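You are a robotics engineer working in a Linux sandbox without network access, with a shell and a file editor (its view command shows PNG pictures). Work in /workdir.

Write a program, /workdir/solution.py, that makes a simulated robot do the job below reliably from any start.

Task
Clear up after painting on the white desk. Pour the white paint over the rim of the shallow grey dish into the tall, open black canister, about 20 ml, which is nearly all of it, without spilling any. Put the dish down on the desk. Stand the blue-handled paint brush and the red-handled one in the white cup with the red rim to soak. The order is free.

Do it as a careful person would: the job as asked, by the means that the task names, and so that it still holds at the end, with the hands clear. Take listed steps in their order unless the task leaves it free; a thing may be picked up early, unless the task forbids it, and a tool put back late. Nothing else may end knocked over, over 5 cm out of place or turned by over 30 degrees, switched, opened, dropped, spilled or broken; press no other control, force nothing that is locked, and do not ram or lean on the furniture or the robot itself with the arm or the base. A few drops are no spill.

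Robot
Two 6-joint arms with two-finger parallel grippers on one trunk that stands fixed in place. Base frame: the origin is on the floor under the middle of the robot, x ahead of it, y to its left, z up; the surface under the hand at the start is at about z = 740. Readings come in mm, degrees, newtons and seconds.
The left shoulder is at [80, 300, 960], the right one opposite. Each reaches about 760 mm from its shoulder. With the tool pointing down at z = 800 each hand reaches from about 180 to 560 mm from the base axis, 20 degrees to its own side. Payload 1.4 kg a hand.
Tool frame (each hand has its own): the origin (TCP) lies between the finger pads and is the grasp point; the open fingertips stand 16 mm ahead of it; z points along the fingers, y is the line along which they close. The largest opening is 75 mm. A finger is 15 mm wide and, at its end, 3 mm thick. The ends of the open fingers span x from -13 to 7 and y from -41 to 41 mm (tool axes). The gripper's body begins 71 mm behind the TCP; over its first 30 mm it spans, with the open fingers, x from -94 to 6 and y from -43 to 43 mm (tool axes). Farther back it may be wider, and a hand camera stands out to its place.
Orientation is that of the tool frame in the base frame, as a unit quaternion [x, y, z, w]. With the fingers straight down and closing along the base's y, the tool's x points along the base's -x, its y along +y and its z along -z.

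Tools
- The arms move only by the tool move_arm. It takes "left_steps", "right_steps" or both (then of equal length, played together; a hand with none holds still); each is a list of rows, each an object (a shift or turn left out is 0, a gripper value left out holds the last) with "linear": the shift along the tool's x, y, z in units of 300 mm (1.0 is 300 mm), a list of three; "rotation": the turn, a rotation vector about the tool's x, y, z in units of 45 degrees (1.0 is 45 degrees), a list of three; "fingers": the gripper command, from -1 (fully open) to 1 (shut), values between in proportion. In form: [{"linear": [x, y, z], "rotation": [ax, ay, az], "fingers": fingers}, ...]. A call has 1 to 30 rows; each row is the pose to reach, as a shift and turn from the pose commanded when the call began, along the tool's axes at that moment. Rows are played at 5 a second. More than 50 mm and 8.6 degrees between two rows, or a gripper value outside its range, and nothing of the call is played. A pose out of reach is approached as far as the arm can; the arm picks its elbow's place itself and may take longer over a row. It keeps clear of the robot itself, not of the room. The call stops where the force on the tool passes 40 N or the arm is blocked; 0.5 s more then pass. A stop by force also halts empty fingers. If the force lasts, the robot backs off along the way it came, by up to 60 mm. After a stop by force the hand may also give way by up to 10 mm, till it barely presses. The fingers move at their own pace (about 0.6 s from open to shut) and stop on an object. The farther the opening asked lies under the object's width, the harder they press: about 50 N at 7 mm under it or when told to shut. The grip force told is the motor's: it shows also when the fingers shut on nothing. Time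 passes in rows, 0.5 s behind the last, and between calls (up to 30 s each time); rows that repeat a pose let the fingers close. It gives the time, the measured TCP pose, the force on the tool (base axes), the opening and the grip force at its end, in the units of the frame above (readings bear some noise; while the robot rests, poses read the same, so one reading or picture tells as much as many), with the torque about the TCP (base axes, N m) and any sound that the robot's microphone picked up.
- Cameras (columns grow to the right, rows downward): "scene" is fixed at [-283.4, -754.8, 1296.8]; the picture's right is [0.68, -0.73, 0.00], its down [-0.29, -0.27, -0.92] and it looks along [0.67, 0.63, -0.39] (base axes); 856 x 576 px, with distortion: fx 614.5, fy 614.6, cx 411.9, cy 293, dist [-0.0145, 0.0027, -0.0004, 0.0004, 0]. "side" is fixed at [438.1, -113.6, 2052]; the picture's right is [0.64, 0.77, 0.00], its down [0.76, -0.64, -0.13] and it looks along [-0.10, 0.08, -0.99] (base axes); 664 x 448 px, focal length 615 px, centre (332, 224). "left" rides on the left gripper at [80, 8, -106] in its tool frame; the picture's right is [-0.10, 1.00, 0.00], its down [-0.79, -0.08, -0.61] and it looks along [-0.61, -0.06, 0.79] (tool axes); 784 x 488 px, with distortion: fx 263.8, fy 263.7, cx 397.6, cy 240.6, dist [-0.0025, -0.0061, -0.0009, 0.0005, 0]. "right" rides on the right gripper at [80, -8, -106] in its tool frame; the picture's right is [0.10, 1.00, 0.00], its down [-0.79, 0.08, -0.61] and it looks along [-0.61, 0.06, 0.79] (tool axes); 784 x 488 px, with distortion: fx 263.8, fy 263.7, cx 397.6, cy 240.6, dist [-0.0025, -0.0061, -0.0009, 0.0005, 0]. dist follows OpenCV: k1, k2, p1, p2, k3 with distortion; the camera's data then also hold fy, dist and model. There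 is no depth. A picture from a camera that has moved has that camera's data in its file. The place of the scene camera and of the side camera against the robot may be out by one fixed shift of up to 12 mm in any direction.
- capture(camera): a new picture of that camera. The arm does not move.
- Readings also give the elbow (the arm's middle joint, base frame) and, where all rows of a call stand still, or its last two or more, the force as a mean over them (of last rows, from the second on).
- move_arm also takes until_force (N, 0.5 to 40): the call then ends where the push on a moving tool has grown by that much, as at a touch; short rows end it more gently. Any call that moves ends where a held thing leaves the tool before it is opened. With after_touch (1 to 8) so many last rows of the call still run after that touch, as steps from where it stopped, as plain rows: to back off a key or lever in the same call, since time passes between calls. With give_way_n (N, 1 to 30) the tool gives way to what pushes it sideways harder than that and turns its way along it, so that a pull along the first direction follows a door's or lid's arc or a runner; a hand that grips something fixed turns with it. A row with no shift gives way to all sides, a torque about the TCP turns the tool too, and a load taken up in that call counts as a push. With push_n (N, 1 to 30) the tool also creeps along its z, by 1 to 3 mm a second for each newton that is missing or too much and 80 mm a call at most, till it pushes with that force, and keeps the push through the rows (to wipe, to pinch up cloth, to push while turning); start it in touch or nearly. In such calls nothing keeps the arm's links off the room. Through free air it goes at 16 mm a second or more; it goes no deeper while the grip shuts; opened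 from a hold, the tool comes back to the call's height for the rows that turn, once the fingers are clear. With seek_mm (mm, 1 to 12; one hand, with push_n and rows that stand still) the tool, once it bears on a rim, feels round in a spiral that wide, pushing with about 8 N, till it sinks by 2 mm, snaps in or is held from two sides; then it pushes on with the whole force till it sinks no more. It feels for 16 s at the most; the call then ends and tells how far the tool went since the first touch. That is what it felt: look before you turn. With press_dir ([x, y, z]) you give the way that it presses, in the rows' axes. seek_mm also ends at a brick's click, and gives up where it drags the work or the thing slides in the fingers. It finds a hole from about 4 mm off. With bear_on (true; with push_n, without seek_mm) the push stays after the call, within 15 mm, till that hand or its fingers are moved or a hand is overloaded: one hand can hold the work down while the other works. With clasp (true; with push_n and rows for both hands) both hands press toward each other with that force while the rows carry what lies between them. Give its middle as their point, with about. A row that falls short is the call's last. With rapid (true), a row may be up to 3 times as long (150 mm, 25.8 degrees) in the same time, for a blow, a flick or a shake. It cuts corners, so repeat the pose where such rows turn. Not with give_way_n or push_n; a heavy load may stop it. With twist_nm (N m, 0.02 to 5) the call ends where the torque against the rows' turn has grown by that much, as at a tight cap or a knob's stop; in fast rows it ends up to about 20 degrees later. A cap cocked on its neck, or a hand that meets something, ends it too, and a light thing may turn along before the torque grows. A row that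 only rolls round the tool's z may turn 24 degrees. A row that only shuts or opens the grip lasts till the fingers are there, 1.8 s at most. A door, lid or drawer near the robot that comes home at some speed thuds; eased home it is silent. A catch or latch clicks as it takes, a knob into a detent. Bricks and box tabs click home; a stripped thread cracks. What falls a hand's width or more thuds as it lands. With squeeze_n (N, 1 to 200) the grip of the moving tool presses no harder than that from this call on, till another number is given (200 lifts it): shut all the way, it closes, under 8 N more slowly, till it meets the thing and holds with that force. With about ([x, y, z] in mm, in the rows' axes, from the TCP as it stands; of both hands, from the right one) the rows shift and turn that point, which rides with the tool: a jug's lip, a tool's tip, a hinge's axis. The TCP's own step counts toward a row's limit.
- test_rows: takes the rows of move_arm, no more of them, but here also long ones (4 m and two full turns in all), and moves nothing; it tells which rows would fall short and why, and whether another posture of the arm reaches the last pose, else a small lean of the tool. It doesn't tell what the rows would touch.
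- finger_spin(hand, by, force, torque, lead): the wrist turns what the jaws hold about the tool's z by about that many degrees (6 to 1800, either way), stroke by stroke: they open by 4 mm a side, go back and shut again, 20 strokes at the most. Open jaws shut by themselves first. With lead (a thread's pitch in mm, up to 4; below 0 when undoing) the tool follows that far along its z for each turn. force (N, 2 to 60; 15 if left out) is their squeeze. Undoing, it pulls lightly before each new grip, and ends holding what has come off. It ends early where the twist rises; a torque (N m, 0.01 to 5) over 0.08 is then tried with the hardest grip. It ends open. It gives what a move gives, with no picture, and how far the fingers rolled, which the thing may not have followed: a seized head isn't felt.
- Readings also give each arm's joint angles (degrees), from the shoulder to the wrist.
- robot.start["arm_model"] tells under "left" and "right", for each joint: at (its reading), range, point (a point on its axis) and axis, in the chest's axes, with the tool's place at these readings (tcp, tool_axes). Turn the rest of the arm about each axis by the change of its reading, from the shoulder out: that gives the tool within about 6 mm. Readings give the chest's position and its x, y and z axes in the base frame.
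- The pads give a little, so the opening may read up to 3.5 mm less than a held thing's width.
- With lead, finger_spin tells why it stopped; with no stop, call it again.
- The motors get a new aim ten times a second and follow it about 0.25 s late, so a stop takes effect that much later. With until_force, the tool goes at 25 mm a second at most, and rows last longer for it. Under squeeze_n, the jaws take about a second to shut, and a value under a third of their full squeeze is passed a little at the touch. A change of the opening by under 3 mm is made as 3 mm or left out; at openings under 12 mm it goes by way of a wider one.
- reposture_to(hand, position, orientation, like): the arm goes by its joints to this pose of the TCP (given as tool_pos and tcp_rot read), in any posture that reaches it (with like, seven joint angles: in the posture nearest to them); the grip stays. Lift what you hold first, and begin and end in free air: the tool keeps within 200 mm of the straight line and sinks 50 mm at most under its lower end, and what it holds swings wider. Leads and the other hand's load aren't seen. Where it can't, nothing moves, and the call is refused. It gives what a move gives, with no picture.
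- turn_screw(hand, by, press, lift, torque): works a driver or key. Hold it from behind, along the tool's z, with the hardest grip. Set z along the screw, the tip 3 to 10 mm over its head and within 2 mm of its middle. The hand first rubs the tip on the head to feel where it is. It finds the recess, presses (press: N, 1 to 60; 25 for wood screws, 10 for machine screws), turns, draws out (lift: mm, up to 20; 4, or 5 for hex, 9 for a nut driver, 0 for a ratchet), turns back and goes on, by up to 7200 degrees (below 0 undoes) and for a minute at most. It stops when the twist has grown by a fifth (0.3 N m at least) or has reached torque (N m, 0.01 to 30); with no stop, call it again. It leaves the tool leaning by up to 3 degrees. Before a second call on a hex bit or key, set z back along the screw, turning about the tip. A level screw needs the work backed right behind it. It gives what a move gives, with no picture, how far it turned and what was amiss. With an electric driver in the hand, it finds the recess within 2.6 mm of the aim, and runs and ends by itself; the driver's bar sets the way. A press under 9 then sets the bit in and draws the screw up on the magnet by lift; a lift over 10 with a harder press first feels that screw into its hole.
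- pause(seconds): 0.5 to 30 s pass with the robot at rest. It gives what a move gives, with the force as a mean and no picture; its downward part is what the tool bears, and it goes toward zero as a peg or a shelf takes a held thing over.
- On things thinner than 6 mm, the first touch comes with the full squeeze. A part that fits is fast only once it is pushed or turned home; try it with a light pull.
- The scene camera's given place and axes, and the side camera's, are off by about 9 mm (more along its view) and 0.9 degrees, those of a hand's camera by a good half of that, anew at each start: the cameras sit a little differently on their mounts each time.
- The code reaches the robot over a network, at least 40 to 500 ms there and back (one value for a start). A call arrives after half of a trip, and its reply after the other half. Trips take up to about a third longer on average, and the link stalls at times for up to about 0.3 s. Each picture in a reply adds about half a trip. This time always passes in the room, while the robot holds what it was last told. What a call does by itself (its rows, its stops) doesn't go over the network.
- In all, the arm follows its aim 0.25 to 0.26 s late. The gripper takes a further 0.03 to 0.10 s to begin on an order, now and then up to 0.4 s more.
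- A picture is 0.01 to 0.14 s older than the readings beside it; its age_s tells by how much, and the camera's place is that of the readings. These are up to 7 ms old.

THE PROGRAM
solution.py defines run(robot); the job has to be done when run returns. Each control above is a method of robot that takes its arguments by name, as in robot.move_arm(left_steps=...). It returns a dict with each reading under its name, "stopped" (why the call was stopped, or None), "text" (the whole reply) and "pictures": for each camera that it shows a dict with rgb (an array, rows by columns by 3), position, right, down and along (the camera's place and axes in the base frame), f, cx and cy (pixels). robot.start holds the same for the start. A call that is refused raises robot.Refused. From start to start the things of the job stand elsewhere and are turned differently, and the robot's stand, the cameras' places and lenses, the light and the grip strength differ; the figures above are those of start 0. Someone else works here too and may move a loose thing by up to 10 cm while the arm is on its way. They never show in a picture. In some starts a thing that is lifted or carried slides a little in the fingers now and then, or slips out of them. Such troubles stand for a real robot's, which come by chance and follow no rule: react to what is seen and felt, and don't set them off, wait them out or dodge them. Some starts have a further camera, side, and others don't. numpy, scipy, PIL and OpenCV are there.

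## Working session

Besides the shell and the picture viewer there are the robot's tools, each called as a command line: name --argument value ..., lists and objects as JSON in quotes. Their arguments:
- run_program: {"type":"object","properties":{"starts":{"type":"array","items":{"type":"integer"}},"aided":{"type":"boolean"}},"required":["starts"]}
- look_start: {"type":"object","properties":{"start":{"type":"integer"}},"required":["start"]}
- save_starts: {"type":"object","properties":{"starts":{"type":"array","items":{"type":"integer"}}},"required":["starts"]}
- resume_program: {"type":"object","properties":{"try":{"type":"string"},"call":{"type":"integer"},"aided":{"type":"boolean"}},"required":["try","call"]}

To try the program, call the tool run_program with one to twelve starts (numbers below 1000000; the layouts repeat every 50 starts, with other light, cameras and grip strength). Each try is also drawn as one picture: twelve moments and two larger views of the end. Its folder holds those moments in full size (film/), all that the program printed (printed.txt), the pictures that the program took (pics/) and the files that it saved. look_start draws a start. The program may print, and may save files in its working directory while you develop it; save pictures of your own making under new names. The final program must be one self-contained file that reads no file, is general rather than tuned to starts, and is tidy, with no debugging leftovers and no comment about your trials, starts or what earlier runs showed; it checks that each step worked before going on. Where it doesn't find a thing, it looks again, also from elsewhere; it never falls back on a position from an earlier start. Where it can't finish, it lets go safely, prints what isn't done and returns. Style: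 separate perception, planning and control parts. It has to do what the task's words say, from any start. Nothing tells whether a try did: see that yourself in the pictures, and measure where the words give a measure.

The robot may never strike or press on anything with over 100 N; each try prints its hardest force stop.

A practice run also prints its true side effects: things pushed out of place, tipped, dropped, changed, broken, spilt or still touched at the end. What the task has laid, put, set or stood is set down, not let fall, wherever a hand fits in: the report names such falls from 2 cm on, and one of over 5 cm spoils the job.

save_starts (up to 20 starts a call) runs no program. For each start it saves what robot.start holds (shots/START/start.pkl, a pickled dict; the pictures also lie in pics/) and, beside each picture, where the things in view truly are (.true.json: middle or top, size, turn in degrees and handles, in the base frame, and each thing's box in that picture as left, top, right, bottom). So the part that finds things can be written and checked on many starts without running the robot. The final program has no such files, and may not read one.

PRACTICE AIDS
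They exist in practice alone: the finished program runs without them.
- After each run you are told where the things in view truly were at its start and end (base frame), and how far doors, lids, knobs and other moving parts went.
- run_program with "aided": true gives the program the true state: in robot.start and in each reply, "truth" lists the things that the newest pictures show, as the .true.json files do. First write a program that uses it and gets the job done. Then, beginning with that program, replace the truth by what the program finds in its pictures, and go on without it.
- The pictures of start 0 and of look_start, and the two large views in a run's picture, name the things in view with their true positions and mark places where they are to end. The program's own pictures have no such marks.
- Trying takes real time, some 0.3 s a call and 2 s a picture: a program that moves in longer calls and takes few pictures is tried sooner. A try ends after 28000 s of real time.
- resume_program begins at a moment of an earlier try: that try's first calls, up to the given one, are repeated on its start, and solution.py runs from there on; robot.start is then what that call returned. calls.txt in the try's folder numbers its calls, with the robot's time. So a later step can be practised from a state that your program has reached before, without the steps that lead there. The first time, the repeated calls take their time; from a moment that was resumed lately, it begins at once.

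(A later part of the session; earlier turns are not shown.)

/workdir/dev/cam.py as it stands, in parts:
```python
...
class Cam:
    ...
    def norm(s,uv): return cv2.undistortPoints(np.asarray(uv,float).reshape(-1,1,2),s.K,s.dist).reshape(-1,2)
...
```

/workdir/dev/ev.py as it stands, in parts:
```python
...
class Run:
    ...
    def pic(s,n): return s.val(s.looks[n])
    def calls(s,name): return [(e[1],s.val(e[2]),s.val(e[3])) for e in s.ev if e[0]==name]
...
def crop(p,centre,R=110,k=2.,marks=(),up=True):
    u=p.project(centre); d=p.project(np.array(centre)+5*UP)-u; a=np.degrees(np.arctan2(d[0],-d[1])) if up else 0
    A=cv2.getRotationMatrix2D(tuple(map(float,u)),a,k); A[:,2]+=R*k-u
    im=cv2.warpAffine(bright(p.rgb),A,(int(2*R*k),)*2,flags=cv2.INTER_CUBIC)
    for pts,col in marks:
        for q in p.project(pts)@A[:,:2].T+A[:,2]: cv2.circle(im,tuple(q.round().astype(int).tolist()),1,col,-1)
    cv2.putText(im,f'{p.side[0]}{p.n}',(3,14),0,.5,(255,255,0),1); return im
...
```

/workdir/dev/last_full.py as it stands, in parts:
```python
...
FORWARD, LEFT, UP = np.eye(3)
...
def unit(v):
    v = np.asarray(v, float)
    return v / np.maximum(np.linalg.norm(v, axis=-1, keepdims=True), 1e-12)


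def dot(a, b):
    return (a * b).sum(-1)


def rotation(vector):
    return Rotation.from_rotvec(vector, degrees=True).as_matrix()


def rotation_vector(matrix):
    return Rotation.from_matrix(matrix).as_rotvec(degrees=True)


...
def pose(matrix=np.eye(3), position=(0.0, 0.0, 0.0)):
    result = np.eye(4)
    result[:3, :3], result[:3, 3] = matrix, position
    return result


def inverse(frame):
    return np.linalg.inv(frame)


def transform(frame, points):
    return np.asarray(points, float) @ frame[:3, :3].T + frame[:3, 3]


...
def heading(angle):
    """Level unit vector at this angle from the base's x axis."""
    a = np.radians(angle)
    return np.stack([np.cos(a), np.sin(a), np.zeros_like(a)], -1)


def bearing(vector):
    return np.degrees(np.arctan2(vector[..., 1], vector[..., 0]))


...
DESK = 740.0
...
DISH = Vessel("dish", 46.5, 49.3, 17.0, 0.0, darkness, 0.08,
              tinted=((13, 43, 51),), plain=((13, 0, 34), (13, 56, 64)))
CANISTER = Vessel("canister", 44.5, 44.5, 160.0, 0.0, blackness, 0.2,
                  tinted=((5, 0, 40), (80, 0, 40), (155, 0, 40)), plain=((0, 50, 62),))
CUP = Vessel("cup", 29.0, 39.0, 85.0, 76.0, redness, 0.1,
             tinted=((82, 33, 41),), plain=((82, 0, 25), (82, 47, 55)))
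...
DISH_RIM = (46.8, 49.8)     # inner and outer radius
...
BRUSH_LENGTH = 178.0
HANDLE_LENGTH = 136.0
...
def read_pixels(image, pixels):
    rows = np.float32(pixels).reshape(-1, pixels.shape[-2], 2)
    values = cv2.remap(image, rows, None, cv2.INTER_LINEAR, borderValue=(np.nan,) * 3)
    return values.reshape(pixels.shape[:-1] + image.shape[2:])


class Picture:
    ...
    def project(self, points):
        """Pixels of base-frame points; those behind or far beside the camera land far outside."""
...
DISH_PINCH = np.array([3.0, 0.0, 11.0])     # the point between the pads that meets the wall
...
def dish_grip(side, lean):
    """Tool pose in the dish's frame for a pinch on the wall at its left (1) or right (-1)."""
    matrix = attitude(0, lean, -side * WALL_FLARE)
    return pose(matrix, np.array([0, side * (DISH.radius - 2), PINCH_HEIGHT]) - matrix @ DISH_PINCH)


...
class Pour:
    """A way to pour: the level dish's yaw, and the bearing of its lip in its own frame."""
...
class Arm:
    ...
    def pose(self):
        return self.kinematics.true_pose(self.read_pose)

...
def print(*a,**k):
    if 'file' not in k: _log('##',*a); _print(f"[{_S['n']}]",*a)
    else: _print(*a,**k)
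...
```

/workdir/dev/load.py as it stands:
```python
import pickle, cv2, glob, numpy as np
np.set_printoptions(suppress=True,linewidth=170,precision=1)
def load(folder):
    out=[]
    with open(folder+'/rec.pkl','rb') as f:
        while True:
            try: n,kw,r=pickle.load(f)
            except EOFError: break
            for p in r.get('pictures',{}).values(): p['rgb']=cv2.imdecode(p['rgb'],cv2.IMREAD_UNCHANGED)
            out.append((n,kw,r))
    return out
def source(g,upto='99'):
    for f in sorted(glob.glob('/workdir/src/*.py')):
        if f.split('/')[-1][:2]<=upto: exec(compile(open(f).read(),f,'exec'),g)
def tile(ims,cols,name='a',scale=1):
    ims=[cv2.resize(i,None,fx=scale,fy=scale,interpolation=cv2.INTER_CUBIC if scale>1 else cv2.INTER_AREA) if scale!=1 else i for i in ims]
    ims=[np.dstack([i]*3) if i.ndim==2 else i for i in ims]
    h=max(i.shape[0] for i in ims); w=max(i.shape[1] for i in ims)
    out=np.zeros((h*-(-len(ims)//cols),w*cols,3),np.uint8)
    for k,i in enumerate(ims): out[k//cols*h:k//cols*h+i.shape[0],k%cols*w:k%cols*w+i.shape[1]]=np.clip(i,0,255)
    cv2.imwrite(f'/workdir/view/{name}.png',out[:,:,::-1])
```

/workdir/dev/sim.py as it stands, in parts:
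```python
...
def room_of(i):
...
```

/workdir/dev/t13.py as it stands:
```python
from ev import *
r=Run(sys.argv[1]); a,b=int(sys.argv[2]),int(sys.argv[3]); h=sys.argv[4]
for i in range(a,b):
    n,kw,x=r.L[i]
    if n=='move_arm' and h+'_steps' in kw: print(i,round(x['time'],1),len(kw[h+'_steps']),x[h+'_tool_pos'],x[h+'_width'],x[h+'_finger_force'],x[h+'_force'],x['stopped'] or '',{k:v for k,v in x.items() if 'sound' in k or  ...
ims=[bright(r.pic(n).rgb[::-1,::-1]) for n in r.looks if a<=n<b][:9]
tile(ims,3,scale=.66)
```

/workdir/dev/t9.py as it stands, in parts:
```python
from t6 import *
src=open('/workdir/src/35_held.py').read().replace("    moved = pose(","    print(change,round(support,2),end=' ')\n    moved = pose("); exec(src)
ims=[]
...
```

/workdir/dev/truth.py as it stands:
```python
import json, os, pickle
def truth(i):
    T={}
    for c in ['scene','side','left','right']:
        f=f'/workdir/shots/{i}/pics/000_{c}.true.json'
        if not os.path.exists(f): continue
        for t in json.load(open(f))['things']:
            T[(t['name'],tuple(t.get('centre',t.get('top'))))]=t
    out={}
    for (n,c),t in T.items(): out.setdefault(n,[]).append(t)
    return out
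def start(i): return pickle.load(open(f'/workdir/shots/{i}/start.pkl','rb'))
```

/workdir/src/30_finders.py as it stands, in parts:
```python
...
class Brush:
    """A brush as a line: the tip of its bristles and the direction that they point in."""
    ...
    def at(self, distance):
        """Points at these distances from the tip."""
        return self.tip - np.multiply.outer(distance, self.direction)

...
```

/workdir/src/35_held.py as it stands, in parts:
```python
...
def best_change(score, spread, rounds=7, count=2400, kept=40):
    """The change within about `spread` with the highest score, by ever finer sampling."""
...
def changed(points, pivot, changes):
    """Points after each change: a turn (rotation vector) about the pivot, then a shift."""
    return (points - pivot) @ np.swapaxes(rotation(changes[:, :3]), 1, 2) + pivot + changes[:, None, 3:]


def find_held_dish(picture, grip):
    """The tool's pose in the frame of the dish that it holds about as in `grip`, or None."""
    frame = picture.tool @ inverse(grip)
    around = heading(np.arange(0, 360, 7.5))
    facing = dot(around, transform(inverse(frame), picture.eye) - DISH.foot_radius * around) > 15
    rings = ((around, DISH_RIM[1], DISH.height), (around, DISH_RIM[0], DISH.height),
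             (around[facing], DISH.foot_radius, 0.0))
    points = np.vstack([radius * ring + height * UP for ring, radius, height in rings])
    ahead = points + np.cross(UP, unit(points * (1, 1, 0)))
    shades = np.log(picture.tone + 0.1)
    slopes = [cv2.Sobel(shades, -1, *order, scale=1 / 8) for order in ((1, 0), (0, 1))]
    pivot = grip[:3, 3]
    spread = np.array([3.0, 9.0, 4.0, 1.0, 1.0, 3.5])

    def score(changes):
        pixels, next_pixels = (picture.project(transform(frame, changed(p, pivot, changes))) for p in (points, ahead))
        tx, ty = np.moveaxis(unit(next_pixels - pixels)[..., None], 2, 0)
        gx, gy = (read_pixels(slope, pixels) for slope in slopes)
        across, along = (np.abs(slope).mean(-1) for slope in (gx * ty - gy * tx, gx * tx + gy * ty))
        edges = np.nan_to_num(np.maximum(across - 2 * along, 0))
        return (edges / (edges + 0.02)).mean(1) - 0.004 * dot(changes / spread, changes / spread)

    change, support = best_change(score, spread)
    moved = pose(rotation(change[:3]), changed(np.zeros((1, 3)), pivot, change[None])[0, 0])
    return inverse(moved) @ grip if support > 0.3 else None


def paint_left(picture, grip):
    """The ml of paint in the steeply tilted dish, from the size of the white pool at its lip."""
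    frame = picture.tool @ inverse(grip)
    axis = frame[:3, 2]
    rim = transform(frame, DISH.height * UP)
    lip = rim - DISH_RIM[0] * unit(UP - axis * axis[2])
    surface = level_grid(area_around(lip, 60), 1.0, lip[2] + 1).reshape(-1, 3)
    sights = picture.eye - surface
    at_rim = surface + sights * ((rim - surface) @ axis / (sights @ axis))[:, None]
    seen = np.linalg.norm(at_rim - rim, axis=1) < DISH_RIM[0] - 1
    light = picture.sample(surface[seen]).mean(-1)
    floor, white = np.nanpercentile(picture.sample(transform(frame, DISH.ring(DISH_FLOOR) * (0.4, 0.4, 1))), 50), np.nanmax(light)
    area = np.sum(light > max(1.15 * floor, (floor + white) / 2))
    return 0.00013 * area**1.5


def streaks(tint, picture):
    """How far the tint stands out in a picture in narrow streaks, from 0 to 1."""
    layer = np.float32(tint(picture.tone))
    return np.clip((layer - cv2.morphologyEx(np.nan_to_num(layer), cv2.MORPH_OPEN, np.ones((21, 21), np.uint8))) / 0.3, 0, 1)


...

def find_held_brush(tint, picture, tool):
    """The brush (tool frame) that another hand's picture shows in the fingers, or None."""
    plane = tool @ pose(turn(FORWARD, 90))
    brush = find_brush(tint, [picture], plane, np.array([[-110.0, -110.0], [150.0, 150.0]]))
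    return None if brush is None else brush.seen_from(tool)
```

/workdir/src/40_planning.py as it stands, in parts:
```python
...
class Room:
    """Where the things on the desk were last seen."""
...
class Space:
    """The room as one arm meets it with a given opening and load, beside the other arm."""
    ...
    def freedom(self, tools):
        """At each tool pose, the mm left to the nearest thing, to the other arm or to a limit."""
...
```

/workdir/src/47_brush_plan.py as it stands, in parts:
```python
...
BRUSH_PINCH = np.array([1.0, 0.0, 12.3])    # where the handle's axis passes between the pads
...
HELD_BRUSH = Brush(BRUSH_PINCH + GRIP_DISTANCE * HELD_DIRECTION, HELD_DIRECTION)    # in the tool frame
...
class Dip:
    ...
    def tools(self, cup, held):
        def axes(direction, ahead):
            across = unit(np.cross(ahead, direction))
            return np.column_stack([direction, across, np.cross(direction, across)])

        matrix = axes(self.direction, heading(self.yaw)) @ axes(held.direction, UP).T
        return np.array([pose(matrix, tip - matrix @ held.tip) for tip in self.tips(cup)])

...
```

View /workdir/view/a.png

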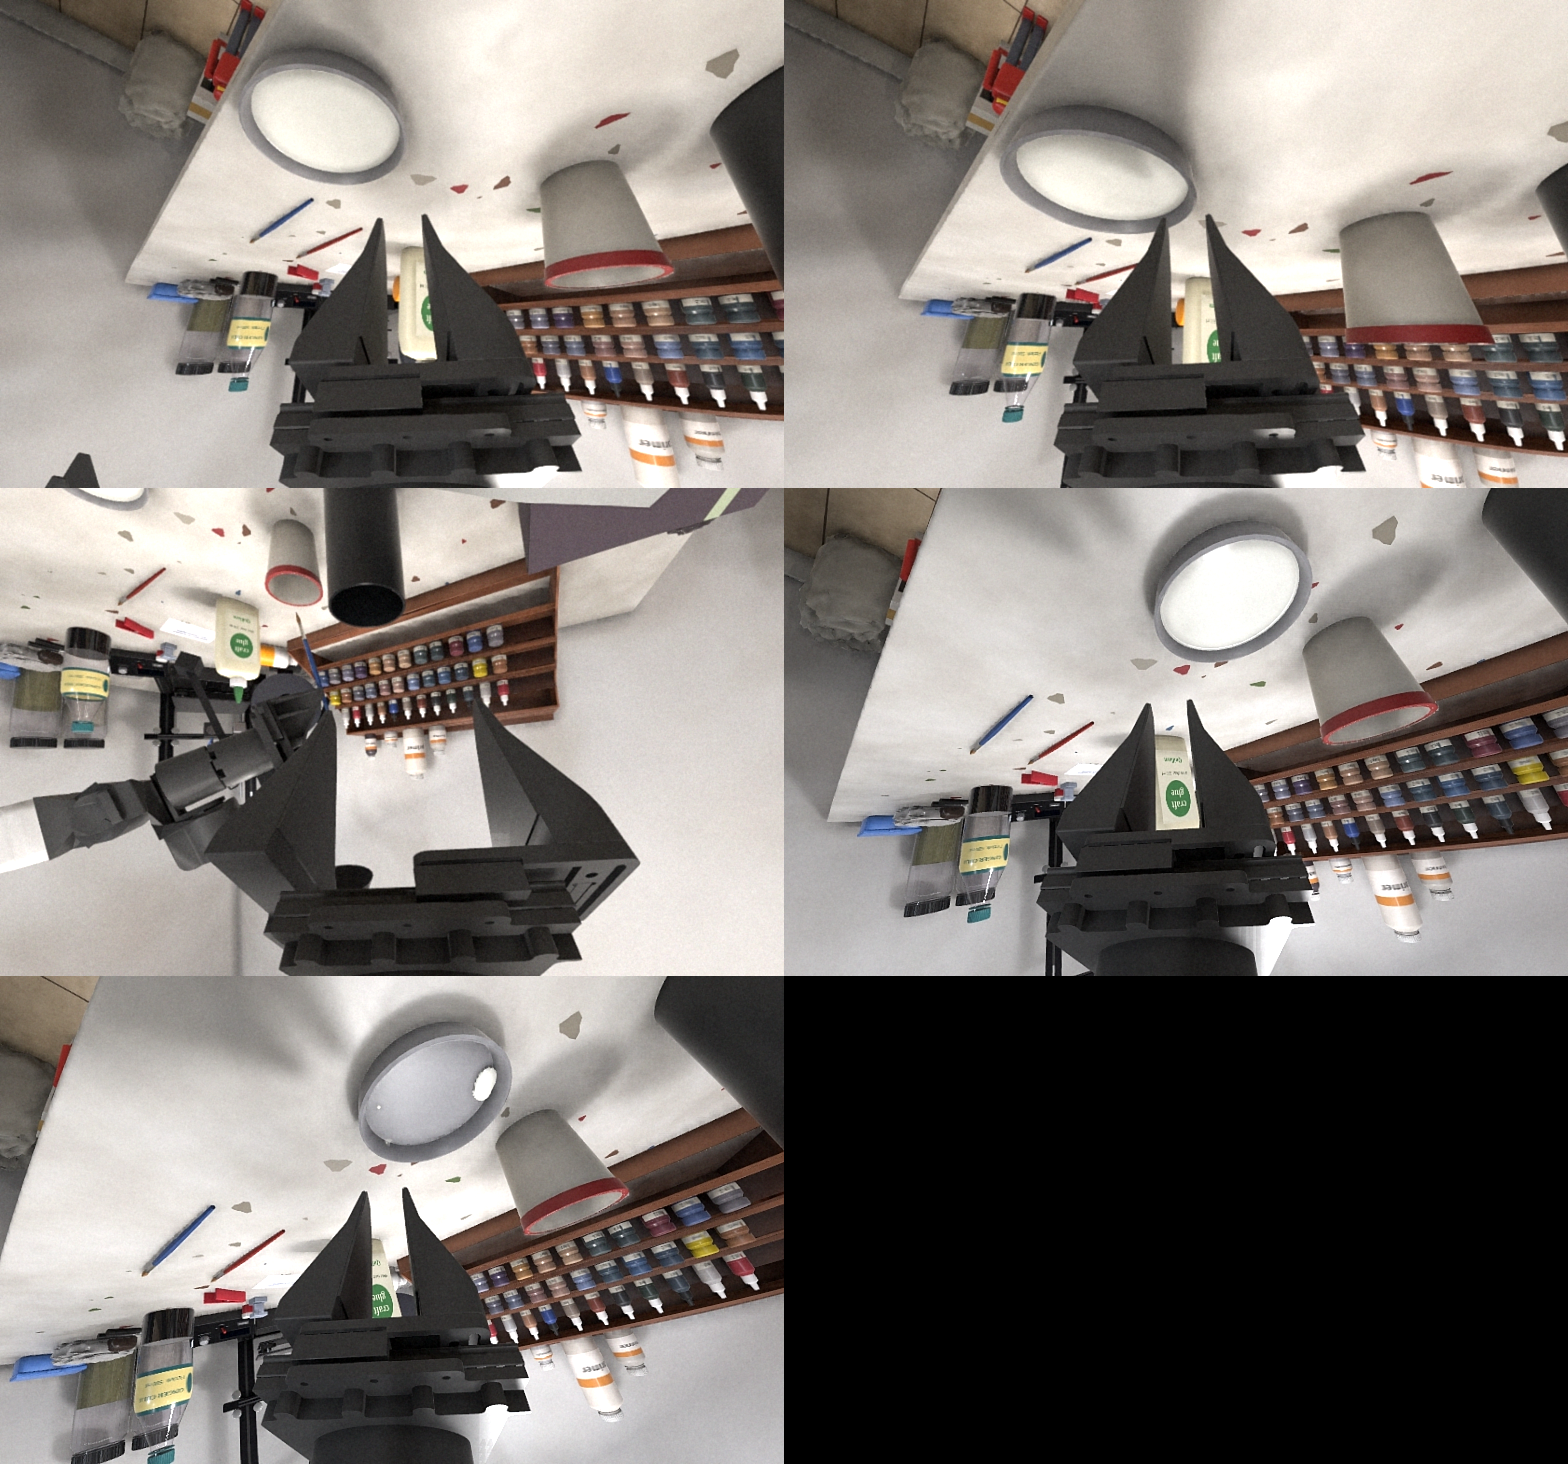

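```bash
cd /workdir/dev; rm -f ../view/*.png; python3 t13.py 014_start18 44 62 left | cut -c1-200; sed -n 12,40p ../runs/014_start18/log.txt | cut -c1-170; ls ../runs/014_start18; sed -n 48,56p ../runs/014_start18/calls.txt | cut -c1-200
```

```text
44 81.6 2 [421.9, 147.9, 788.0] 20.0 0.0 [-0.6, 0.6, 1.2]  {}
46 83.7 5 [421.3, 147.1, 769.7] 20.0 0.0 [-0.6, 0.7, 1.6]  {}
47 84.9 2 [424.6, 146.5, 771.4] 20.0 0.1 [0.8, 0.9, 0.8]  {}
48 86.1 2 [422.3, 148.2, 768.6] 20.0 0.0 [-0.9, -0.2, -1.3]  {}
49 87.2 2 [419.2, 149.0, 766.4] 20.0 0.0 [-0.2, 0.9, -0.8]  {}
50 88.8 3 [421.0, 146.4, 768.1] 2.5 52.2 [0.0, -0.1, 0.1]  {}
51 91.3 9 [415.5, 149.1, 793.6] 2.2 52.3 [0.0, 0.2, -3.9]  {}
53 94.9 24 [412.7, 150.1, 839.4] 0.0 40.0 [0.6, -0.7, -0.2] stopped in row 8 (left hand): the held thing left the tool; the commanded pose is now the measured one {}
54 96.4 3 [412.7, 150.2, 839.4] 20.0 0.1 [0.5, 0.1, 0.4]  {}
55 98.4 3 [412.7, 150.2, 839.4] 20.0 0.0 [-1.3, 0.5, -0.9]  {}
56 99.5 2 [424.5, 147.5, 829.1] 20.0 0.1 [0.2, 0.2, 3.0]  {}
58 102.7 5 [411.8, 158.0, 790.7] 20.0 0.0 [0.2, -0.5, 2.8]  {}
59 103.9 2 [410.0, 157.6, 786.0] 20.0 0.0 [0.3, -0.7, 1.7]  {}
61 106.0 5 [410.6, 157.1, 768.0] 20.0 0.0 [-0.1, 0.8, 2.6]  {}
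[41 76s] find_vessel cup [P41] -> None 
[41 76s] calibrate -> 3064 
[41 76s] find_vessel dish [P41] -> [413.7 104.6 740. ] 
[45 82s] find_vessel dish [P45] -> [414.9 105.3 740. ] 
[50 89s] fingers left 0 -> 2.5 52.2 at [430.5 148.1 761. ] lead [-0.8  1.2 -1.1]
[52 91s] find_held_dish P52 T([-6.4 46.2 21. ] [ -2. 135.  -7.]) -> T([-6.7 47.9 24.3] [  2. 124. -17.]) 
[53 95s] !! {'stopped': 'stopped in row 8 (left hand): the held thing left the tool; the commanded pose is now the measured one'}
[53 95s] ## pouring the paint and putting the dish down: the left arm was stopped (stopped in row 8 (left hand): the held thing left the tool; the commanded pose is now t
[54 96s] fingers left 20.0 -> 20.0 0.1 at [421.2 152.3 833.3] lead [ 0.  -0.1  0. ]
[54 96s] plan_dish_pick -> [46.00,T([-5.7 48.2 22.9] [ -2. 135.  -6.]),T([414.9 105.3 740. ] [  0.   0. -29.])] 
[54 96s] plan_dish_pick -> [-287.93,T([-5.7 48.2 22.9] [ -2. 135.  -6.]),T([414.9 105.3 740. ] [ 0.  0. 49.])] 
[55 98s] fingers left 20.0 -> 20.0 0.0 at [421.2 152.3 833.3] lead [ 0.  -0.1  0. ]
[57 100s] find_vessel cup [P57] -> None 
[57 100s] calibrate -> 3256 
[57 100s] find_vessel dish [P57] -> [400.6 115.  740. ] 
[60 104s] find_vessel dish [P60] -> [400.6 114.  740. ] 
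[62 108s] fingers left 0 -> 2.0 52.0 at [420.3 157.7 762.9] lead [-2.   2.1 -3.5]
[64 110s] find_held_dish P64 T([-3.2 46.8 22.9] [ -3. 134.  -6.]) -> T([-3.  48.4 19.7] [ -3. 134. -13.]) 
[67 122s] find_held_dish P67 T([-3.  48.4 19.7] [ -3. 134. -13.]) -> T([-3.1 48.3 19.2] [ -4. 135. -13.]) 
[69 127s] find_vessel canister [P69] -> [658.  167.9 740. ] 
[73 133s] find_held_dish P73 T([-3.1 48.3 19.2] [ -4. 135. -13.]) -> T([-2.8 49.1 19.9] [ -1. 135. -14.]) 
[74 133s] find_vessel canister [P74] -> [658.3 167.9 740. ] 
[78 140s] find_held_dish P78 T([-2.8 49.1 19.9] [ -1. 135. -14.]) -> T([-2.5 48.7 19.3] [ -2. 135. -14.]) 
[79 140s] find_vessel canister [P79] -> [657.9 167.5 740. ] 
[82 145s] find_held_dish P82 T([-2.5 48.7 19.3] [ -2. 135. -14.]) -> T([-2.5 48.2 19.5] [ -3. 135. -13.]) 
[83 145s] find_vessel canister [P83] -> [658.  167.3 740. ] 
[87 151s] find_held_dish P87 T([-2.5 48.2 19.5] [ -3. 135. -13.]) -> T([-3.8 48.1 19.5] [ -7. 134. -11.]) 
[88 151s] find_vessel canister [P88] -> [658.  167.2 740. ] 
[91 156s] find_held_dish P91 T([-3.8 48.1 19.5] [ -7. 134. -11.]) -> T([-3.8 49.1 20.4] [ -3. 135. -12.]) 
calls.txt
ev.pkl
film
film.png
log.txt
pics
printed.txt
rec.pkl
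solution.py
48 86.1 s move_arm
49 87.2 s move_arm
50 88.8 s move_arm
51 91.3 s move_arm
52 91.5 s capture
53 94.9 s move_arm
54 96.4 s move_arm
55 98.4 s move_arm
56 99.5 s move_arm
```

```bash
cd /workdir/dev && cat > u2.py <<'E'
from ev import *
for f in sorted(glob.glob('/workdir/runs/0[01][1349]_*')):
    import os
    if not os.path.exists(f+'/ev.pkl') or '013' in f: continue
    r=Run(f.split('/')[-1]); C=r.calls('find_held_dish')
    if not C: continue
    def d(g):
        if g is None: return 'None'
        p=transform(g,DISH_PINCH); tip=transform(g,[6.5,0,15])
        return f'r{np.hypot(*p[:2]):.1f} h{p[2]:.1f} tip{tip[2]:.1f}'
    def rel(a,b):
        if b is None: return ''
        return str(rotation_vector(b[:3,:3].T@a[:3,:3]).round())
    n,a,g=C[0]
    print(f[-12:],'lean',round(np.degrees(np.arccos(-a[1][2,2]))),'model',d(a[1]),'| fit',d(g),rel(a[1],g),'| next',d(C[1][2]) if len(C)>1 else '','| last',d(C[-1][2]),rel(g,C[-1][2]))
E
python3 u2.py
```

```text
s/009_start7 lean 30 model r46.8 h10.7 tip5.5 | fit r46.7 h8.6 tip3.4 [-0. -0.  1.] | next r47.8 h10.1 tip4.9 | last r47.5 h10.4 tip5.2 [-3.  0.  0.]
s/011_start0 lean 30 model r47.0 h8.9 tip3.7 | fit r47.6 h10.2 tip5.0 [-0.  0.  2.] | next r47.9 h10.0 tip4.9 | last r47.9 h10.6 tip5.4 [-3. -1. -0.]
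s/011_start1 lean 39 model r44.7 h14.0 tip8.7 | fit r45.3 h10.2 tip5.0 [-5. -0.  2.] | next r46.0 h10.4 tip5.2 | last r46.9 h10.9 tip5.7 [-1. -1. -1.]
s/011_start2 lean 38 model r46.9 h14.3 tip9.0 | fit r48.2 h14.6 tip9.4 [1. 1. 8.] | next r47.8 h13.7 tip8.5 | last r47.7 h13.8 tip8.5 [2. 1. 5.]
s/011_start3 lean 38 model r46.2 h11.9 tip6.6 | fit r46.1 h12.0 tip6.8 [-5. -0.  2.] | next r46.5 h12.9 tip7.6 | last r46.7 h12.9 tip7.7 [-1. -0. -1.]
/011_start40 lean 30 model r47.0 h12.2 tip7.0 | fit r47.3 h12.3 tip7.1 [1. 0. 2.] | next r47.5 h11.4 tip6.3 | last r46.5 h10.2 tip5.0 [-15.  -0.   8.]
s/011_start5 lean 45 model r46.7 h12.4 tip7.1 | fit r48.3 h12.6 tip7.3 [2. 1. 4.] | next r48.5 h14.2 tip8.9 | last r48.7 h14.8 tip9.6 [-1.  1.  6.]
/014_start11 lean 39 model r46.8 h13.4 tip8.2 | fit r46.2 h13.7 tip8.5 [-5. -1.  2.] | next r46.6 h12.5 tip7.3 | last r47.8 h14.8 tip9.5 [-2. -1. -2.]
/014_start12 lean 31 model r44.5 h11.6 tip6.4 | fit r45.4 h6.5 tip1.4 [ 3.  1. -5.] | next r45.3 h6.5 tip1.3 | last r46.1 h7.5 tip2.4 [ 3. -1.  5.]
/014_start13 lean 31 model r46.4 h12.8 tip7.6 | fit r46.3 h11.4 tip6.2 [-6.  1.  1.] | next r46.6 h11.3 tip6.2 | last r47.6 h13.1 tip8.0 [-0. -1. -1.]
/014_start15 lean 38 model r47.1 h12.3 tip7.0 | fit r48.2 h14.0 tip8.7 [-0. -0.  1.] | next r47.9 h13.3 tip8.1 | last r48.7 h16.0 tip10.8 [-0.  1.  9.]
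/014_start16 lean 38 model r47.2 h12.7 tip7.4 | fit r47.2 h13.4 tip8.1 [-1.  1.  1.] | next r48.0 h13.7 tip8.4 | last r48.0 h13.7 tip8.4 [-3. -0. -1.]
/014_start17 lean 31 model r46.4 h13.4 tip8.2 | fit r46.4 h11.9 tip6.7 [ 1. -0.  1.] | next r47.1 h12.3 tip7.1 | last r47.7 h13.2 tip8.0 [ 1. -1. -1.]
/014_start18 lean 45 model r45.2 h11.2 tip5.9 | fit r45.2 h15.8 tip10.8 [-9. 10. -0.] | next r46.5 h10.0 tip4.8 | last r46.7 h10.4 tip5.2 [  5. -10.   3.]
s/014_start8 lean 46 model r46.6 h13.9 tip8.6 | fit r46.7 h13.1 tip7.9 [-3.  0.  4.] | next r46.9 h12.9 tip7.7 | last r47.9 h13.4 tip8.1 [-2. -1. -1.]
s/014_start9 lean 39 model r46.6 h13.3 tip8.0 | fit r47.0 h12.8 tip7.6 [-2.  1.  6.] | next r46.7 h11.6 tip6.4 | last r47.5 h13.7 tip8.5 [-2. -0. -2.]
```

```bash
cd /workdir && python3 - <<'E'
import re
s=open('src/35_held.py').read()
a=s.index('def find_held_dish'); b=s.index('def paint_left')
new='''def fit_dish(picture, frame, pivot, spread):
    """Moves the dish from about `frame` till its rims and foot lie on the picture's edges.

    It turns about the pivot and shifts, as far as `spread` lets expect. Gives its pose and how
    clearly the edges show.
    """
    around = heading(np.arange(0, 360, 7.5))
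    facing = dot(around, transform(inverse(frame), picture.eye) - DISH.foot_radius * around) > 15
    rings = ((around, DISH_RIM[1], DISH.height), (around, DISH_RIM[0], DISH.height),
             (around[facing], DISH.foot_radius, 0.0))
    points = np.vstack([radius * ring + height * UP for ring, radius, height in rings])
    ahead = points + np.cross(UP, unit(points * (1, 1, 0)))
    shades = np.log(picture.tone + 0.1)
    slopes = [cv2.Sobel(shades, -1, *order, scale=1 / 8) for order in ((1, 0), (0, 1))]

    def score(changes):
        pixels, onward = (picture.project(transform(frame, changed(p, pivot, changes))) for p in (points, ahead))
        tx, ty = np.moveaxis(unit(onward - pixels)[..., None], 2, 0)
        gx, gy = (read_pixels(slope, pixels) for slope in slopes)
        across, along = (np.abs(slope).mean(-1) for slope in (gx * ty - gy * tx, gx * tx + gy * ty))
        edges = np.nan_to_num(np.maximum(across - 2 * along, 0))
        return (edges / (edges + 0.02)).mean(1) - 0.004 * ((changes / spread) ** 2).sum(1)

    change, support = best_change(score, spread)
    return frame @ pose(rotation(change[:3]), changed(np.zeros((1, 3)), pivot, change[None])[0, 0]), support


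def find_standing_dish(picture, guess):
    """The middle of the foot of the dish that a close picture shows near a guess, or None."""
    frame, support = fit_dish(picture, pose(position=guess), np.zeros(3), (0.4, 0.4, 0.01, 6.0, 6.0, 1.5))
    return frame[:3, 3] if support > 0.3 else None


def find_held_dish(picture, grip):
    """The tool's pose in the frame of the dish that it holds about as in `grip`, or None."""
    frame, support = fit_dish(picture, picture.tool @ inverse(grip), grip[:3, 3], (3.0, 9.0, 4.0, 1.0, 1.0, 3.5))
    return inverse(frame) @ picture.tool if support > 0.3 else None


'''
open('src/35_held.py','w').write(s[:a]+new+s[b:])
E
cd dev && cat > u3.py <<'E'
from ev import *
import os
from truth import truth
rng=np.random.default_rng(1)
for f in sorted(glob.glob('/workdir/runs/0[01][149]_*')):
    if not os.path.exists(f+'/ev.pkl'): continue
    r=Run(f.split('/')[-1]); H=r.calls('find_held_dish')
    C=[c for c in r.calls('find_vessel') if c[1][0] is DISH and len(c[1][1])==1 and len(c[1])>3]
    out=[]
    for n,a,res in C[:2]+C[-1:]:
        p=a[1][0]; g=a[3]
        fr,s=fit_dish(p,pose(position=g),np.zeros(3),(0.4,0.4,0.01,6.,6.,1.5))
        neg=max(fit_dish(p,pose(position=g+d*heading(rng.uniform(0,360))),np.zeros(3),(0.4,0.4,0.01,6.,6.,1.5))[1] for d in(35,))
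        out.append(f'{n}: {fr[:3,3]-(g if res is None else res)}{"*" if res is None else ""} {s:.2f}/{neg:.2f}')
    dz=''
    if H and H[0][2] is not None: dz=f'{transform(H[0][1][1],DISH_PINCH)[2]-transform(H[0][2],DISH_PINCH)[2]:.1f}'
    print(f[-7:],' | '.join(out),'dz',dz)
E
time python3 u3.py
```

```text
_start7 41: [-0.7  2.6  2.2] 0.59/0.36 | 44: [1.5 2.7 1.5] 0.55/0.35 | 105: [-0.6  3.   3.7] 0.57/0.29 dz 2.1
_start0 41: [-0.2  2.1  1.2] 0.61/0.48 | 46: [ 0.5 -0.  -0.5] 0.54/0.29 | 94: [-0.2  2.   1.3] 0.59/0.33 dz -1.3
_start1 41: [-0.4  1.6  1.3] 0.66/0.49 | 44: [-0.2  1.1  0.7] 0.64/0.35 | 94: [-0.3  1.4  1.3] 0.66/0.27 dz 3.8
_start2 41: [0.3 1.5 0.8] 0.62/0.47 | 46: [0.1 0.8 0.2] 0.60/0.10 | 95: [-0.6  1.6  1.4] 0.63/0.23 dz -0.3
_start3 41: [ 0.4  0.2 -0.2] 0.60/0.38 | 45: [ 0.1 -0.4 -0.4] 0.65/0.40 | 91: [0.  0.7 0.5] 0.64/0.29 dz -0.2
start40 41: [-0.6 -0.1  0.5] 0.66/0.36 | 46: [-0.6  0.3  0.4] 0.61/0.19 | 115: [-0.9  0.8  1.6] 0.65/0.27 dz -0.2
_start5 41: [ 0.6  0.6 -0.2] 0.61/0.48 | 46: [-0.2  1.4  0.4] 0.65/0.29 | 96: [-1.2  2.7  1.5] 0.56/0.10 dz -0.3
start10 41: [-2.   3.3  2.5] 0.62/0.36 | 46: [-2.   3.2  2.9]* 0.54/0.29 | 122: [-0.9  3.1  2.4]* 0.55/0.39 dz 
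start11 41: [ 1.3 -0.6 -0.5] 0.66/0.52 | 44: [ 0.5 -0.5 -0.6] 0.63/0.15 | 91: [-0.5  1.3  1.2] 0.67/0.22 dz -0.2
start12 41: [ 0.5 -2.4  3.1]* 0.67/0.35 | 56: [-2.2  2.5  3. ] 0.66/0.47 | 118: [ 0.7 -2.   3.8]* 0.63/0.46 dz 5.0
start13 41: [-0.2  0.7  0.5] 0.65/0.40 | 46: [-0.7  2.   1.2] 0.60/0.43 | 95: [-0.9  2.   1.5] 0.65/0.50 dz 1.4
start15 41: [ 0.8 -0.5 -0. ] 0.64/0.10 | 44: [ 1.2 -0.6 -0.1] 0.61/0.20 | 94: [-0.3  1.7  1.4] 0.60/0.46 dz -1.6
start16 41: [ 1.3 -1.  -0.4] 0.69/0.59 | 44: [ 1.3 -1.6 -1.1] 0.62/0.30 | 96: [-0.1  1.3  0.8] 0.65/0.36 dz -0.7
start17 41: [-1.2  1.   1.2] 0.62/0.47 | 44: [-1.  -0.4  0.6] 0.57/0.26 | 91: [-1.3  1.3  1.7] 0.62/0.48 dz 1.5
start18 41: [0.2 1.1 0.4] 0.71/0.26 | 45: [ 0.8 -0.7 -0.4] 0.71/0.52 | 111: [-2.   1.5  1.9] 0.67/0.52 dz -4.7
_start8 41: [ 0.4  0.2 -0.1] 0.67/0.27 | 45: [ 0.4 -0.6 -0.5] 0.70/0.47 | 97: [-0.2  1.6  0.9] 0.67/0.33 dz 0.8
_start9 41: [0.4 0.4 0.6] 0.64/0.50 | 46: [ 0.6 -0.3 -0. ] 0.64/0.31 | 96: [-0.3  1.6  1.2] 0.66/0.14 dz 0.4
real	0m50.401s
user	0m50.447s
sys	0m1.385s
```

```bash
cd /workdir/dev && cat > u4.py <<'E'
from ev import *
import os
rng=np.random.default_rng(1)
SP=(0.4,0.4,0.01,6.,6.,1.5); R=[]
for f in sorted(glob.glob('/workdir/runs/0[01][149]_*')):
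    if not os.path.exists(f+'/ev.pkl'): continue
    r=Run(f.split('/')[-1])
    C=[c for c in r.calls('find_vessel') if c[1][0] is DISH and len(c[1][1])==1 and len(c[1])>3]
    for n,a,res in C[:2]:
        p=a[1][0]; g=a[3]
        t,s0=fit_dish(p,pose(position=g),np.zeros(3),SP)
        for d in (12,20,30,50):
            fr,s=fit_dish(p,pose(position=g+d*heading(rng.uniform(0,360))),np.zeros(3),SP)
            R.append((d,np.linalg.norm(fr[:3,3]-t[:3,3]),s,s0))
R=np.array(R)
for d in (12,20,30,50):
    q=R[R[:,0]==d]; bad=q[:,1]>3
    print(d,'ok',(~bad).sum(),'min',q[~bad,2].min(initial=9).round(2),'bad',[(round(e),round(s,2)) for _,e,s,_ in q[bad] if s>0.28])
E
time python3 u4.py
```

```text
12 ok 34 min 0.53 bad []
20 ok 33 min 0.48 bad [(10, np.float64(0.48))]
30 ok 25 min 0.36 bad [(18, np.float64(0.31)), (27, np.float64(0.35)), (12, np.float64(0.36)), (4, np.float64(0.35)), (11, np.float64(0.43)), (18, np.float64(0.29)), (24, np.float64(0.42)), (12, np.float64(0.42)), (19, np.float64(0.38))]
50 ok 0 min 9.0 bad [(31, np.float64(0.3)), (40, np.float64(0.31)), (23, np.float64(0.28))]
real	1m16.394s
user	1m16.484s
sys	0m1.979s
```

```bash
cd /workdir && python3 - <<'E'
s=open('src/35_held.py').read()
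a=s.index('def find_standing_dish'); b=s.index('def find_held_dish')
s=s[:a]+'''def find_standing_dish(picture, guess):
    """The middle of the foot of the dish that a close picture shows near a guess, or None."""
    for _ in range(2):
        frame, support = fit_dish(picture, pose(position=(*guess[:2], DESK)), np.zeros(3),
                                  (0.4, 0.4, 0.01, 6.0, 6.0, 1.5))
        guess = frame[:3, 3]
    return guess if support > 0.45 else None


'''+s[b:]
a=s.index('def find_held_brush')
s=s[:a]+'''def find_held_brush(tint, views, guess):
    """The brush (tool frame) that is held about as `guess`, or None.

    `views` are pairs of a picture and the pose that the holding tool had then.
    """
    layers = [cv2.GaussianBlur(streaks(tint, picture), (0, 0), 1.5) for picture, _ in views]
    stations = np.linspace(BRUSH_LENGTH - HANDLE_LENGTH + 1, BRUSH_LENGTH - 1, 45)
    ahead = stations < 100
    spread = np.array([0.01, 14.0, 2.5, 10.0, 2.0, 3.0])

    def marks(changes):
        points = changed(guess.at(stations), BRUSH_PINCH, changes)
        return np.array([read_pixels(layer, picture.project(transform(tool, points)))
                         for layer, (picture, tool) in zip(layers, views)])

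    def score(changes):
        evidence = np.nan_to_num(marks(changes) - 0.35) * np.where(ahead, 1.0, 0.5)
        return evidence.mean((0, 2)) - 0.004 * ((changes / spread) ** 2).sum(1)

    change = best_change(score, spread, count=4000)[0][None]
    tip, end = changed(guess.at(np.array([0.0, BRUSH_LENGTH])), BRUSH_PINCH, change)[0]
    shown = (np.nan_to_num(marks(change))[:, 0, ahead] > 0.4).mean(1)
    return Brush(tip, unit(tip - end)), shown
'''
open('src/35_held.py','w').write(s)
E
cd dev && rm -f ../view/*.png && cat > u5.py <<'E'
from ev import *
import os
ims=[]
for f in sorted(glob.glob('/workdir/runs/014_*')):
    r=Run(f.split('/')[-1])
    for n,a,res in r.calls('find_held_brush'):
        tint,w,tool=a; own=r.pic(n)
        b,shown=find_held_brush(tint,[(w,tool),(own,tool)],HELD_BRUSH)
        b1,s1=find_held_brush(tint,[(w,tool)],HELD_BRUSH)
        print(f[-7:],n,'old',None if res is None else res.tip-HELD_BRUSH.tip,'new',b.tip-HELD_BRUSH.tip,shown.round(2)*100,'w only',b1.tip-HELD_BRUSH.tip,s1*100)
        if len(ims)<12: ims.append(crop(w,transform(tool,b.at(80.)),R=90,k=1.8,marks=[(transform(tool,b.at(np.array([0,42,80,178.]))),(0,255,0))]))
tile(ims,4)
E
time python3 u5.py
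```

```text
start10 145 old None new [-1.4 -1.2  0.5] [100. 100.] w only [-3.4 -1.2 -0.5] [100.]
start10 277 old None new [-1.5 -0.8  2.9] [100. 100.] w only [-1.7 -2.4  2.7] [100.]
start11 112 old [ 1.3  0.  -5.5] new [ 0.6 -1.1 -5.4] [100. 100.] w only [ 1.4 -0.8 -5.6] [100.]
start11 144 old [-2.8  0.  -3.9] new [-2.4 -0.8 -4.7] [100. 100.] w only [-3.7 -2.7 -4.6] [100.]
start13 118 old [-0.1  0.  -0.5] new [ 0.4 -1.7 -0.2] [100. 100.] w only [-1.6 -2.5 -0.2] [100.]
start13 149 old [-0.7 -0.  -1.2] new [-2.9 -0.8 -1.7] [ 95. 100.] w only [-5.6 -1.8 -1.9] [100.]
start15 116 old [0.9 0.  1.5] new [-1.5 -0.5  1.2] [100. 100.] w only [-1.8 -1.4  1.2] [100.]
start15 148 old [-1.3  0.   1. ] new [-0.8  0.1  1. ] [ 95. 100.] w only [-3.9 -1.7  0.7] [100.]
start16 117 old [ 0.4 -0.   0.2] new [-0.9 -0.1  0.1] [100. 100.] w only [ 1.9 -4.4  0.1] [100.]
start16 150 old [-4.8  0.   3.5] new [-5.5 -0.4  3.2] [100. 100.] w only [-5.2 -4.2  2.1] [100.]
start17 114 old [-3.3  0.  -2.7] new [-1.9 -1.4 -3.1] [100. 100.] w only [-2.8 -3.6 -2.6] [100.]
start17 146 old [-3.6  0.  -3.9] new [-3.5 -1.  -3.6] [100. 100.] w only [-3.6 -2.8 -3.5] [100.]
start18 134 old [-1.5 -0.  -0.7] new [-0.8 -0.7 -0.5] [ 58. 100.] w only [-14.8  -3.7  -1.3] [78.9]
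start18 167 old [-6.6 -0.  -1.6] new [-6.1  0.2 -1.8] [100. 100.] w only [-6.4 -3.6 -1.5] [100.]
_start8 118 old [-0.8  0.   3.8] new [ 0.6 -1.7  3.4] [100. 100.] w only [-0.7 -3.1  3.5] [100.]
_start8 153 old [-1.5 -0.   1.1] new [-2.6 -0.7  1.1] [100. 100.] w only [-2.1 -3.   1.2] [100.]
_start9 118 old [-1.  -0.  -1.1] new [-1.6 -0.5 -0.9] [100. 100.] w only [-1.4 -1.1 -0.9] [100.]
_start9 153 old [-0.6  0.   0.2] new [-1.   0.2  1. ] [100. 100.] w only [-2.7 -0.5  0.4] [100.]
real	0m11.093s
user	0m10.832s
sys	0m0.486s
```

View /workdir/view/a.png

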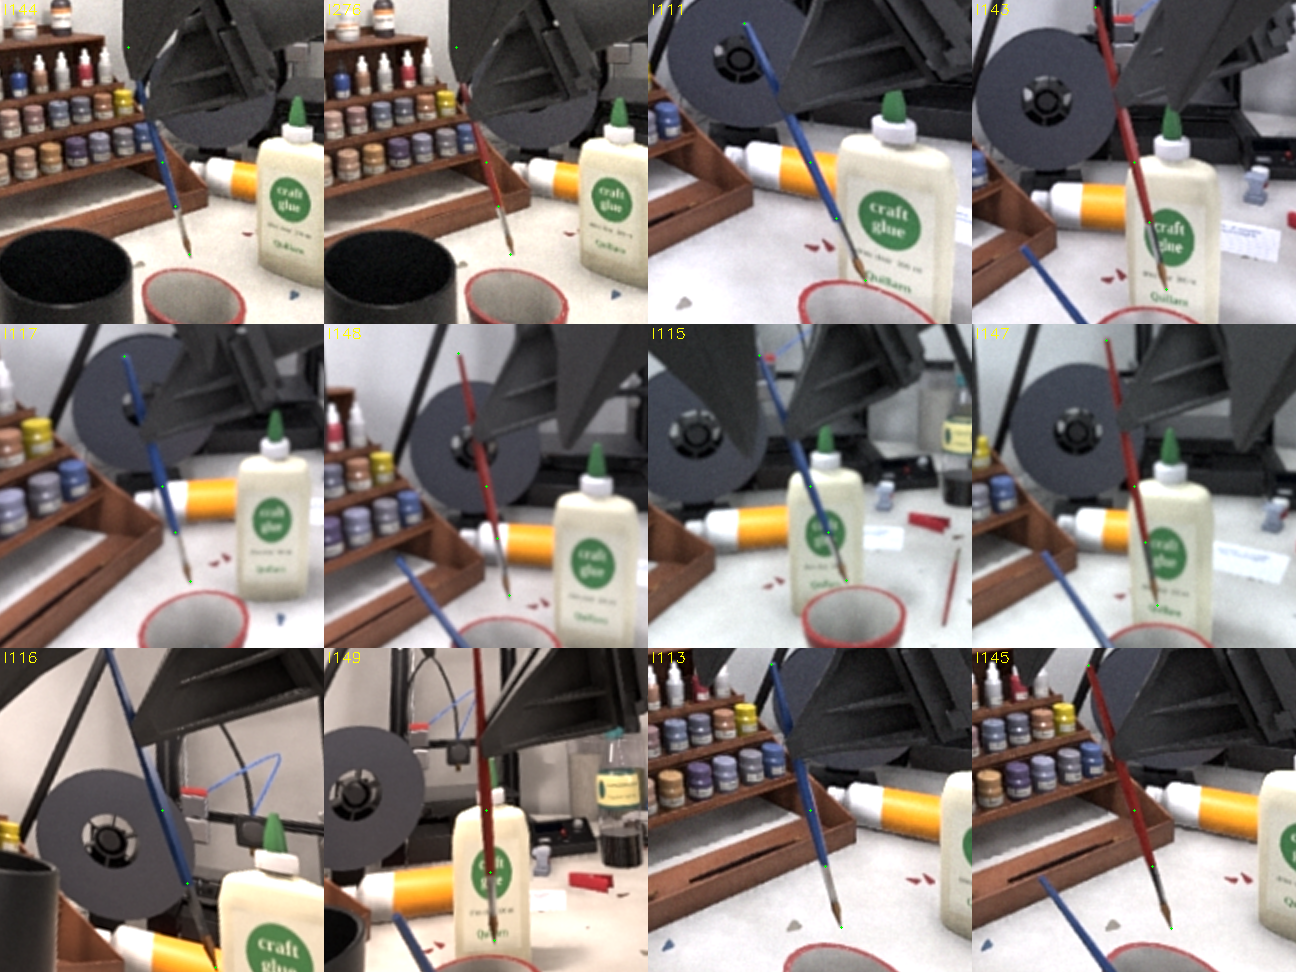

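```bash
cd /workdir && python3 - <<'E'
s=open('src/35_held.py').read()
a=s.index('    shown = (np.nan_to_num(marks(change))')
s=s[:a]+'''    shown = (np.nan_to_num(marks(change))[:, 0, ahead] > 0.4).mean(1)
    return Brush(tip, unit(tip - end)) if (shown > 0.5).sum() >= 2 else None
'''
open('src/35_held.py','w').write(s)
E
cd dev; cat sim.py t3.py; python3 - <<'E'
from truth import truth
for i in (49,):
    for k,v in truth(i).items(): print(k,[t.get('centre',t.get('top')) for t in v])
E
```

```text
import sys,time; sys.path.insert(0,'/workdir/dev')
from load import *; source(globals(),'59'); from truth import *
s0=start(0); KK={h:Kinematics(s0['arm_model'][h],np.array(s0['chest position'])) for h in('left','right')}
def room_of(i):
    T=truth(i); r=Room(); d=np.array(T['white hobby desk'][0]['top'])
    for v,n in((DISH,'mixing dish'),(CUP,'rinsing cup'),(CANISTER,'canister')): r.places[v]=np.r_[T[n][0]['centre'][:2],740.]
    r.places[LID]=d+[-80,270,0]
    P=[(146,-150,26,948),(126,-135,26,890),(166,-122,26,890),(146,-128,26,900),(35,-485,26,905)]+[(x,372,26,865) for x in range(-170,150,20)]
    r.clutter=np.array(P,float)+[d[0],d[1],0,0]
    for n,o in(('blue brush',(-59,-219)),('red brush',(21,-239))): r.lying[n]=Brush(d+[o[0],o[1]-89,3.7],np.array([0,-1.,0]))
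    return r
from sim import *
for i in range(50):
    r=room_of(i); t=time.time(); o=[]
    for h,k in KK.items():
        m,g,s=plan_dish_pick(k,r); w,pm=plan_pour(Space(k,r,3.,without=(DISH,)),r.places[CANISTER],g)
        o.append(f"{m:.0f} s{np.sign(g[1,3]):+.0f} l{np.degrees(np.arcsin(g[0,2])):.0f} y{bearing(s[:3,0]):.0f} p{w.yaw:.0f}/{w.lip:.0f}" if m>-30 else '-')
    print(i,*o,sep=' | ',end='\n' if i%2 else '     ##  ')
print(time.time()-t)
mixing dish [[536.0, 11.0, 748.0]]
canister [[705.0, 112.0, 820.0]]
white hobby desk [[560.0, -50.0, 740.0]]
paint brush [[501.0, -269.0, 743.0], [581.0, -289.0, 743.0]]
rinsing cup [[704.0, -75.0, 783.0]]
paper sheet [[500.0, 408.0, 862.0]]
canister lid [[480.0, 220.0, 751.0]]
shoe box lid [[554.0, 424.0, 861.0]]
shoe box [[554.0, 424.0, 799.0]]
bag clip [[637.0, -440.0, 749.0]]
bag clip jaw [[635.0, -452.0, 749.0]]
glue cap [[706.0, -200.0, 928.0]]
soda bottle [[595.0, -565.0, 852.0]]
glue bottle [[706.0, -200.0, 826.0]]
lid [[595.0, -565.0, 959.0]]
```

```bash
cd /workdir/dev; cat > u6.py <<'E'
from sim import *
C=np.array([room_of(i).places[CANISTER][:2] for i in range(50)]); k=KK['left']
D=np.hypot(*(C-k.base[:2]).T); print('canister dist',np.sort(D).round()[-12:], np.argsort(D)[-6:]); print(C.min(0),C.max(0))
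for v in (DISH,CUP):
    C=np.array([room_of(i).places[v][:2] for i in range(50)]); print(v.name,C.min(0),C.max(0))
print(k.base,k.links,k.wrist_in_tool,k.limits)
# max reach of the pour, by lean and lip range
r=Room()
for lean in (20,30,38,45,52):
  row=[]
  for lipmax in (30,45,60,75,90):
    for full in (75,62):
      best=0
      for side in (1,-1):
        g=dish_grip(side,lean); opp=bearing(-transform(g,DISH_PINCH))
        for d in range(560,800,5):
            c=np.r_[k.base[:2]+d*heading(-15)[:2],740]; r.places[CANISTER]=c
            sp=Space(k,r,3.)
            ways=[Pour(-15+yaw,opp+lip) for yaw in range(-75,76,15) for lip in range(-lipmax,lipmax+1,15)]
            f=sp.freedom([w.tools(c,g,np.linspace(0,full,5)) for w in ways]).min(1)
            if f.max()<3: break
            if d>best: best=d; bw=(side,ways[f.argmax()].yaw+15,round(ways[f.argmax()].lip-opp))
      row.append(f'{best}{bw if full==75 else ""}')
  print(lean,*row)
E
time python3 u6.py
```

```text
canister dist [599. 611. 613. 619. 620. 620. 626. 628. 628. 643. 650. 672.] [39 42  6 21  5 49]
[492.  37.] [705. 286.]
dish [ 359. -102.] [595. 164.]
cup [ 511. -107.] [734. 128.]
[ 60.  299.9 960.1] [264.  252.3  74. ] [ -43.9   -0.  -166.4] [[-173.   148. ]
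 [ -88.   118. ]
 [ -11.7  161.3]
 [ -74.2  101.8]
 [ -88.    88. ]
 [-118.   118. ]]Traceback (most recent call last):
  File "/workdir/dev/u6.py", line 23, in <module>
    row.append(f'{best}{bw if full==75 else ""}')
                        ^^
NameError: name 'bw' is not defined

real	0m0.436s
user	0m0.599s
sys	0m0.036s
```

```bash
cd /workdir/dev; sed -i 's/best=0$/best=0; bw=None/; s/range(560,800,5)/range(480,800,8)/; s/for lipmax in (30,45,60,75,90)/for lipmax in (30,45,60,90)/' u6.py; time python3 u6.py | tail -5
```

```text
20 552(1, 30, -30) 552 560(1, 45, -45) 560 560(1, 45, -45) 560 560(1, 45, -45) 560
30 600(1, 30, -30) 600 600(1, 45, -45) 600 600(1, 45, -45) 600 600(1, 45, -45) 600
38 632(1, 30, -30) 632 632(1, 30, -30) 632 632(1, 30, -30) 632 632(1, 30, -30) 632
45 664(1, 30, -30) 664 664(1, 30, -30) 664 664(1, 30, -30) 664 664(1, 30, -30) 664
52 696(1, 30, -30) 696 696(1, 30, -30) 696 696(1, 30, -30) 696 696(1, 30, -30) 696
real	0m48.128s
user	0m48.123s
sys	0m0.186s
```

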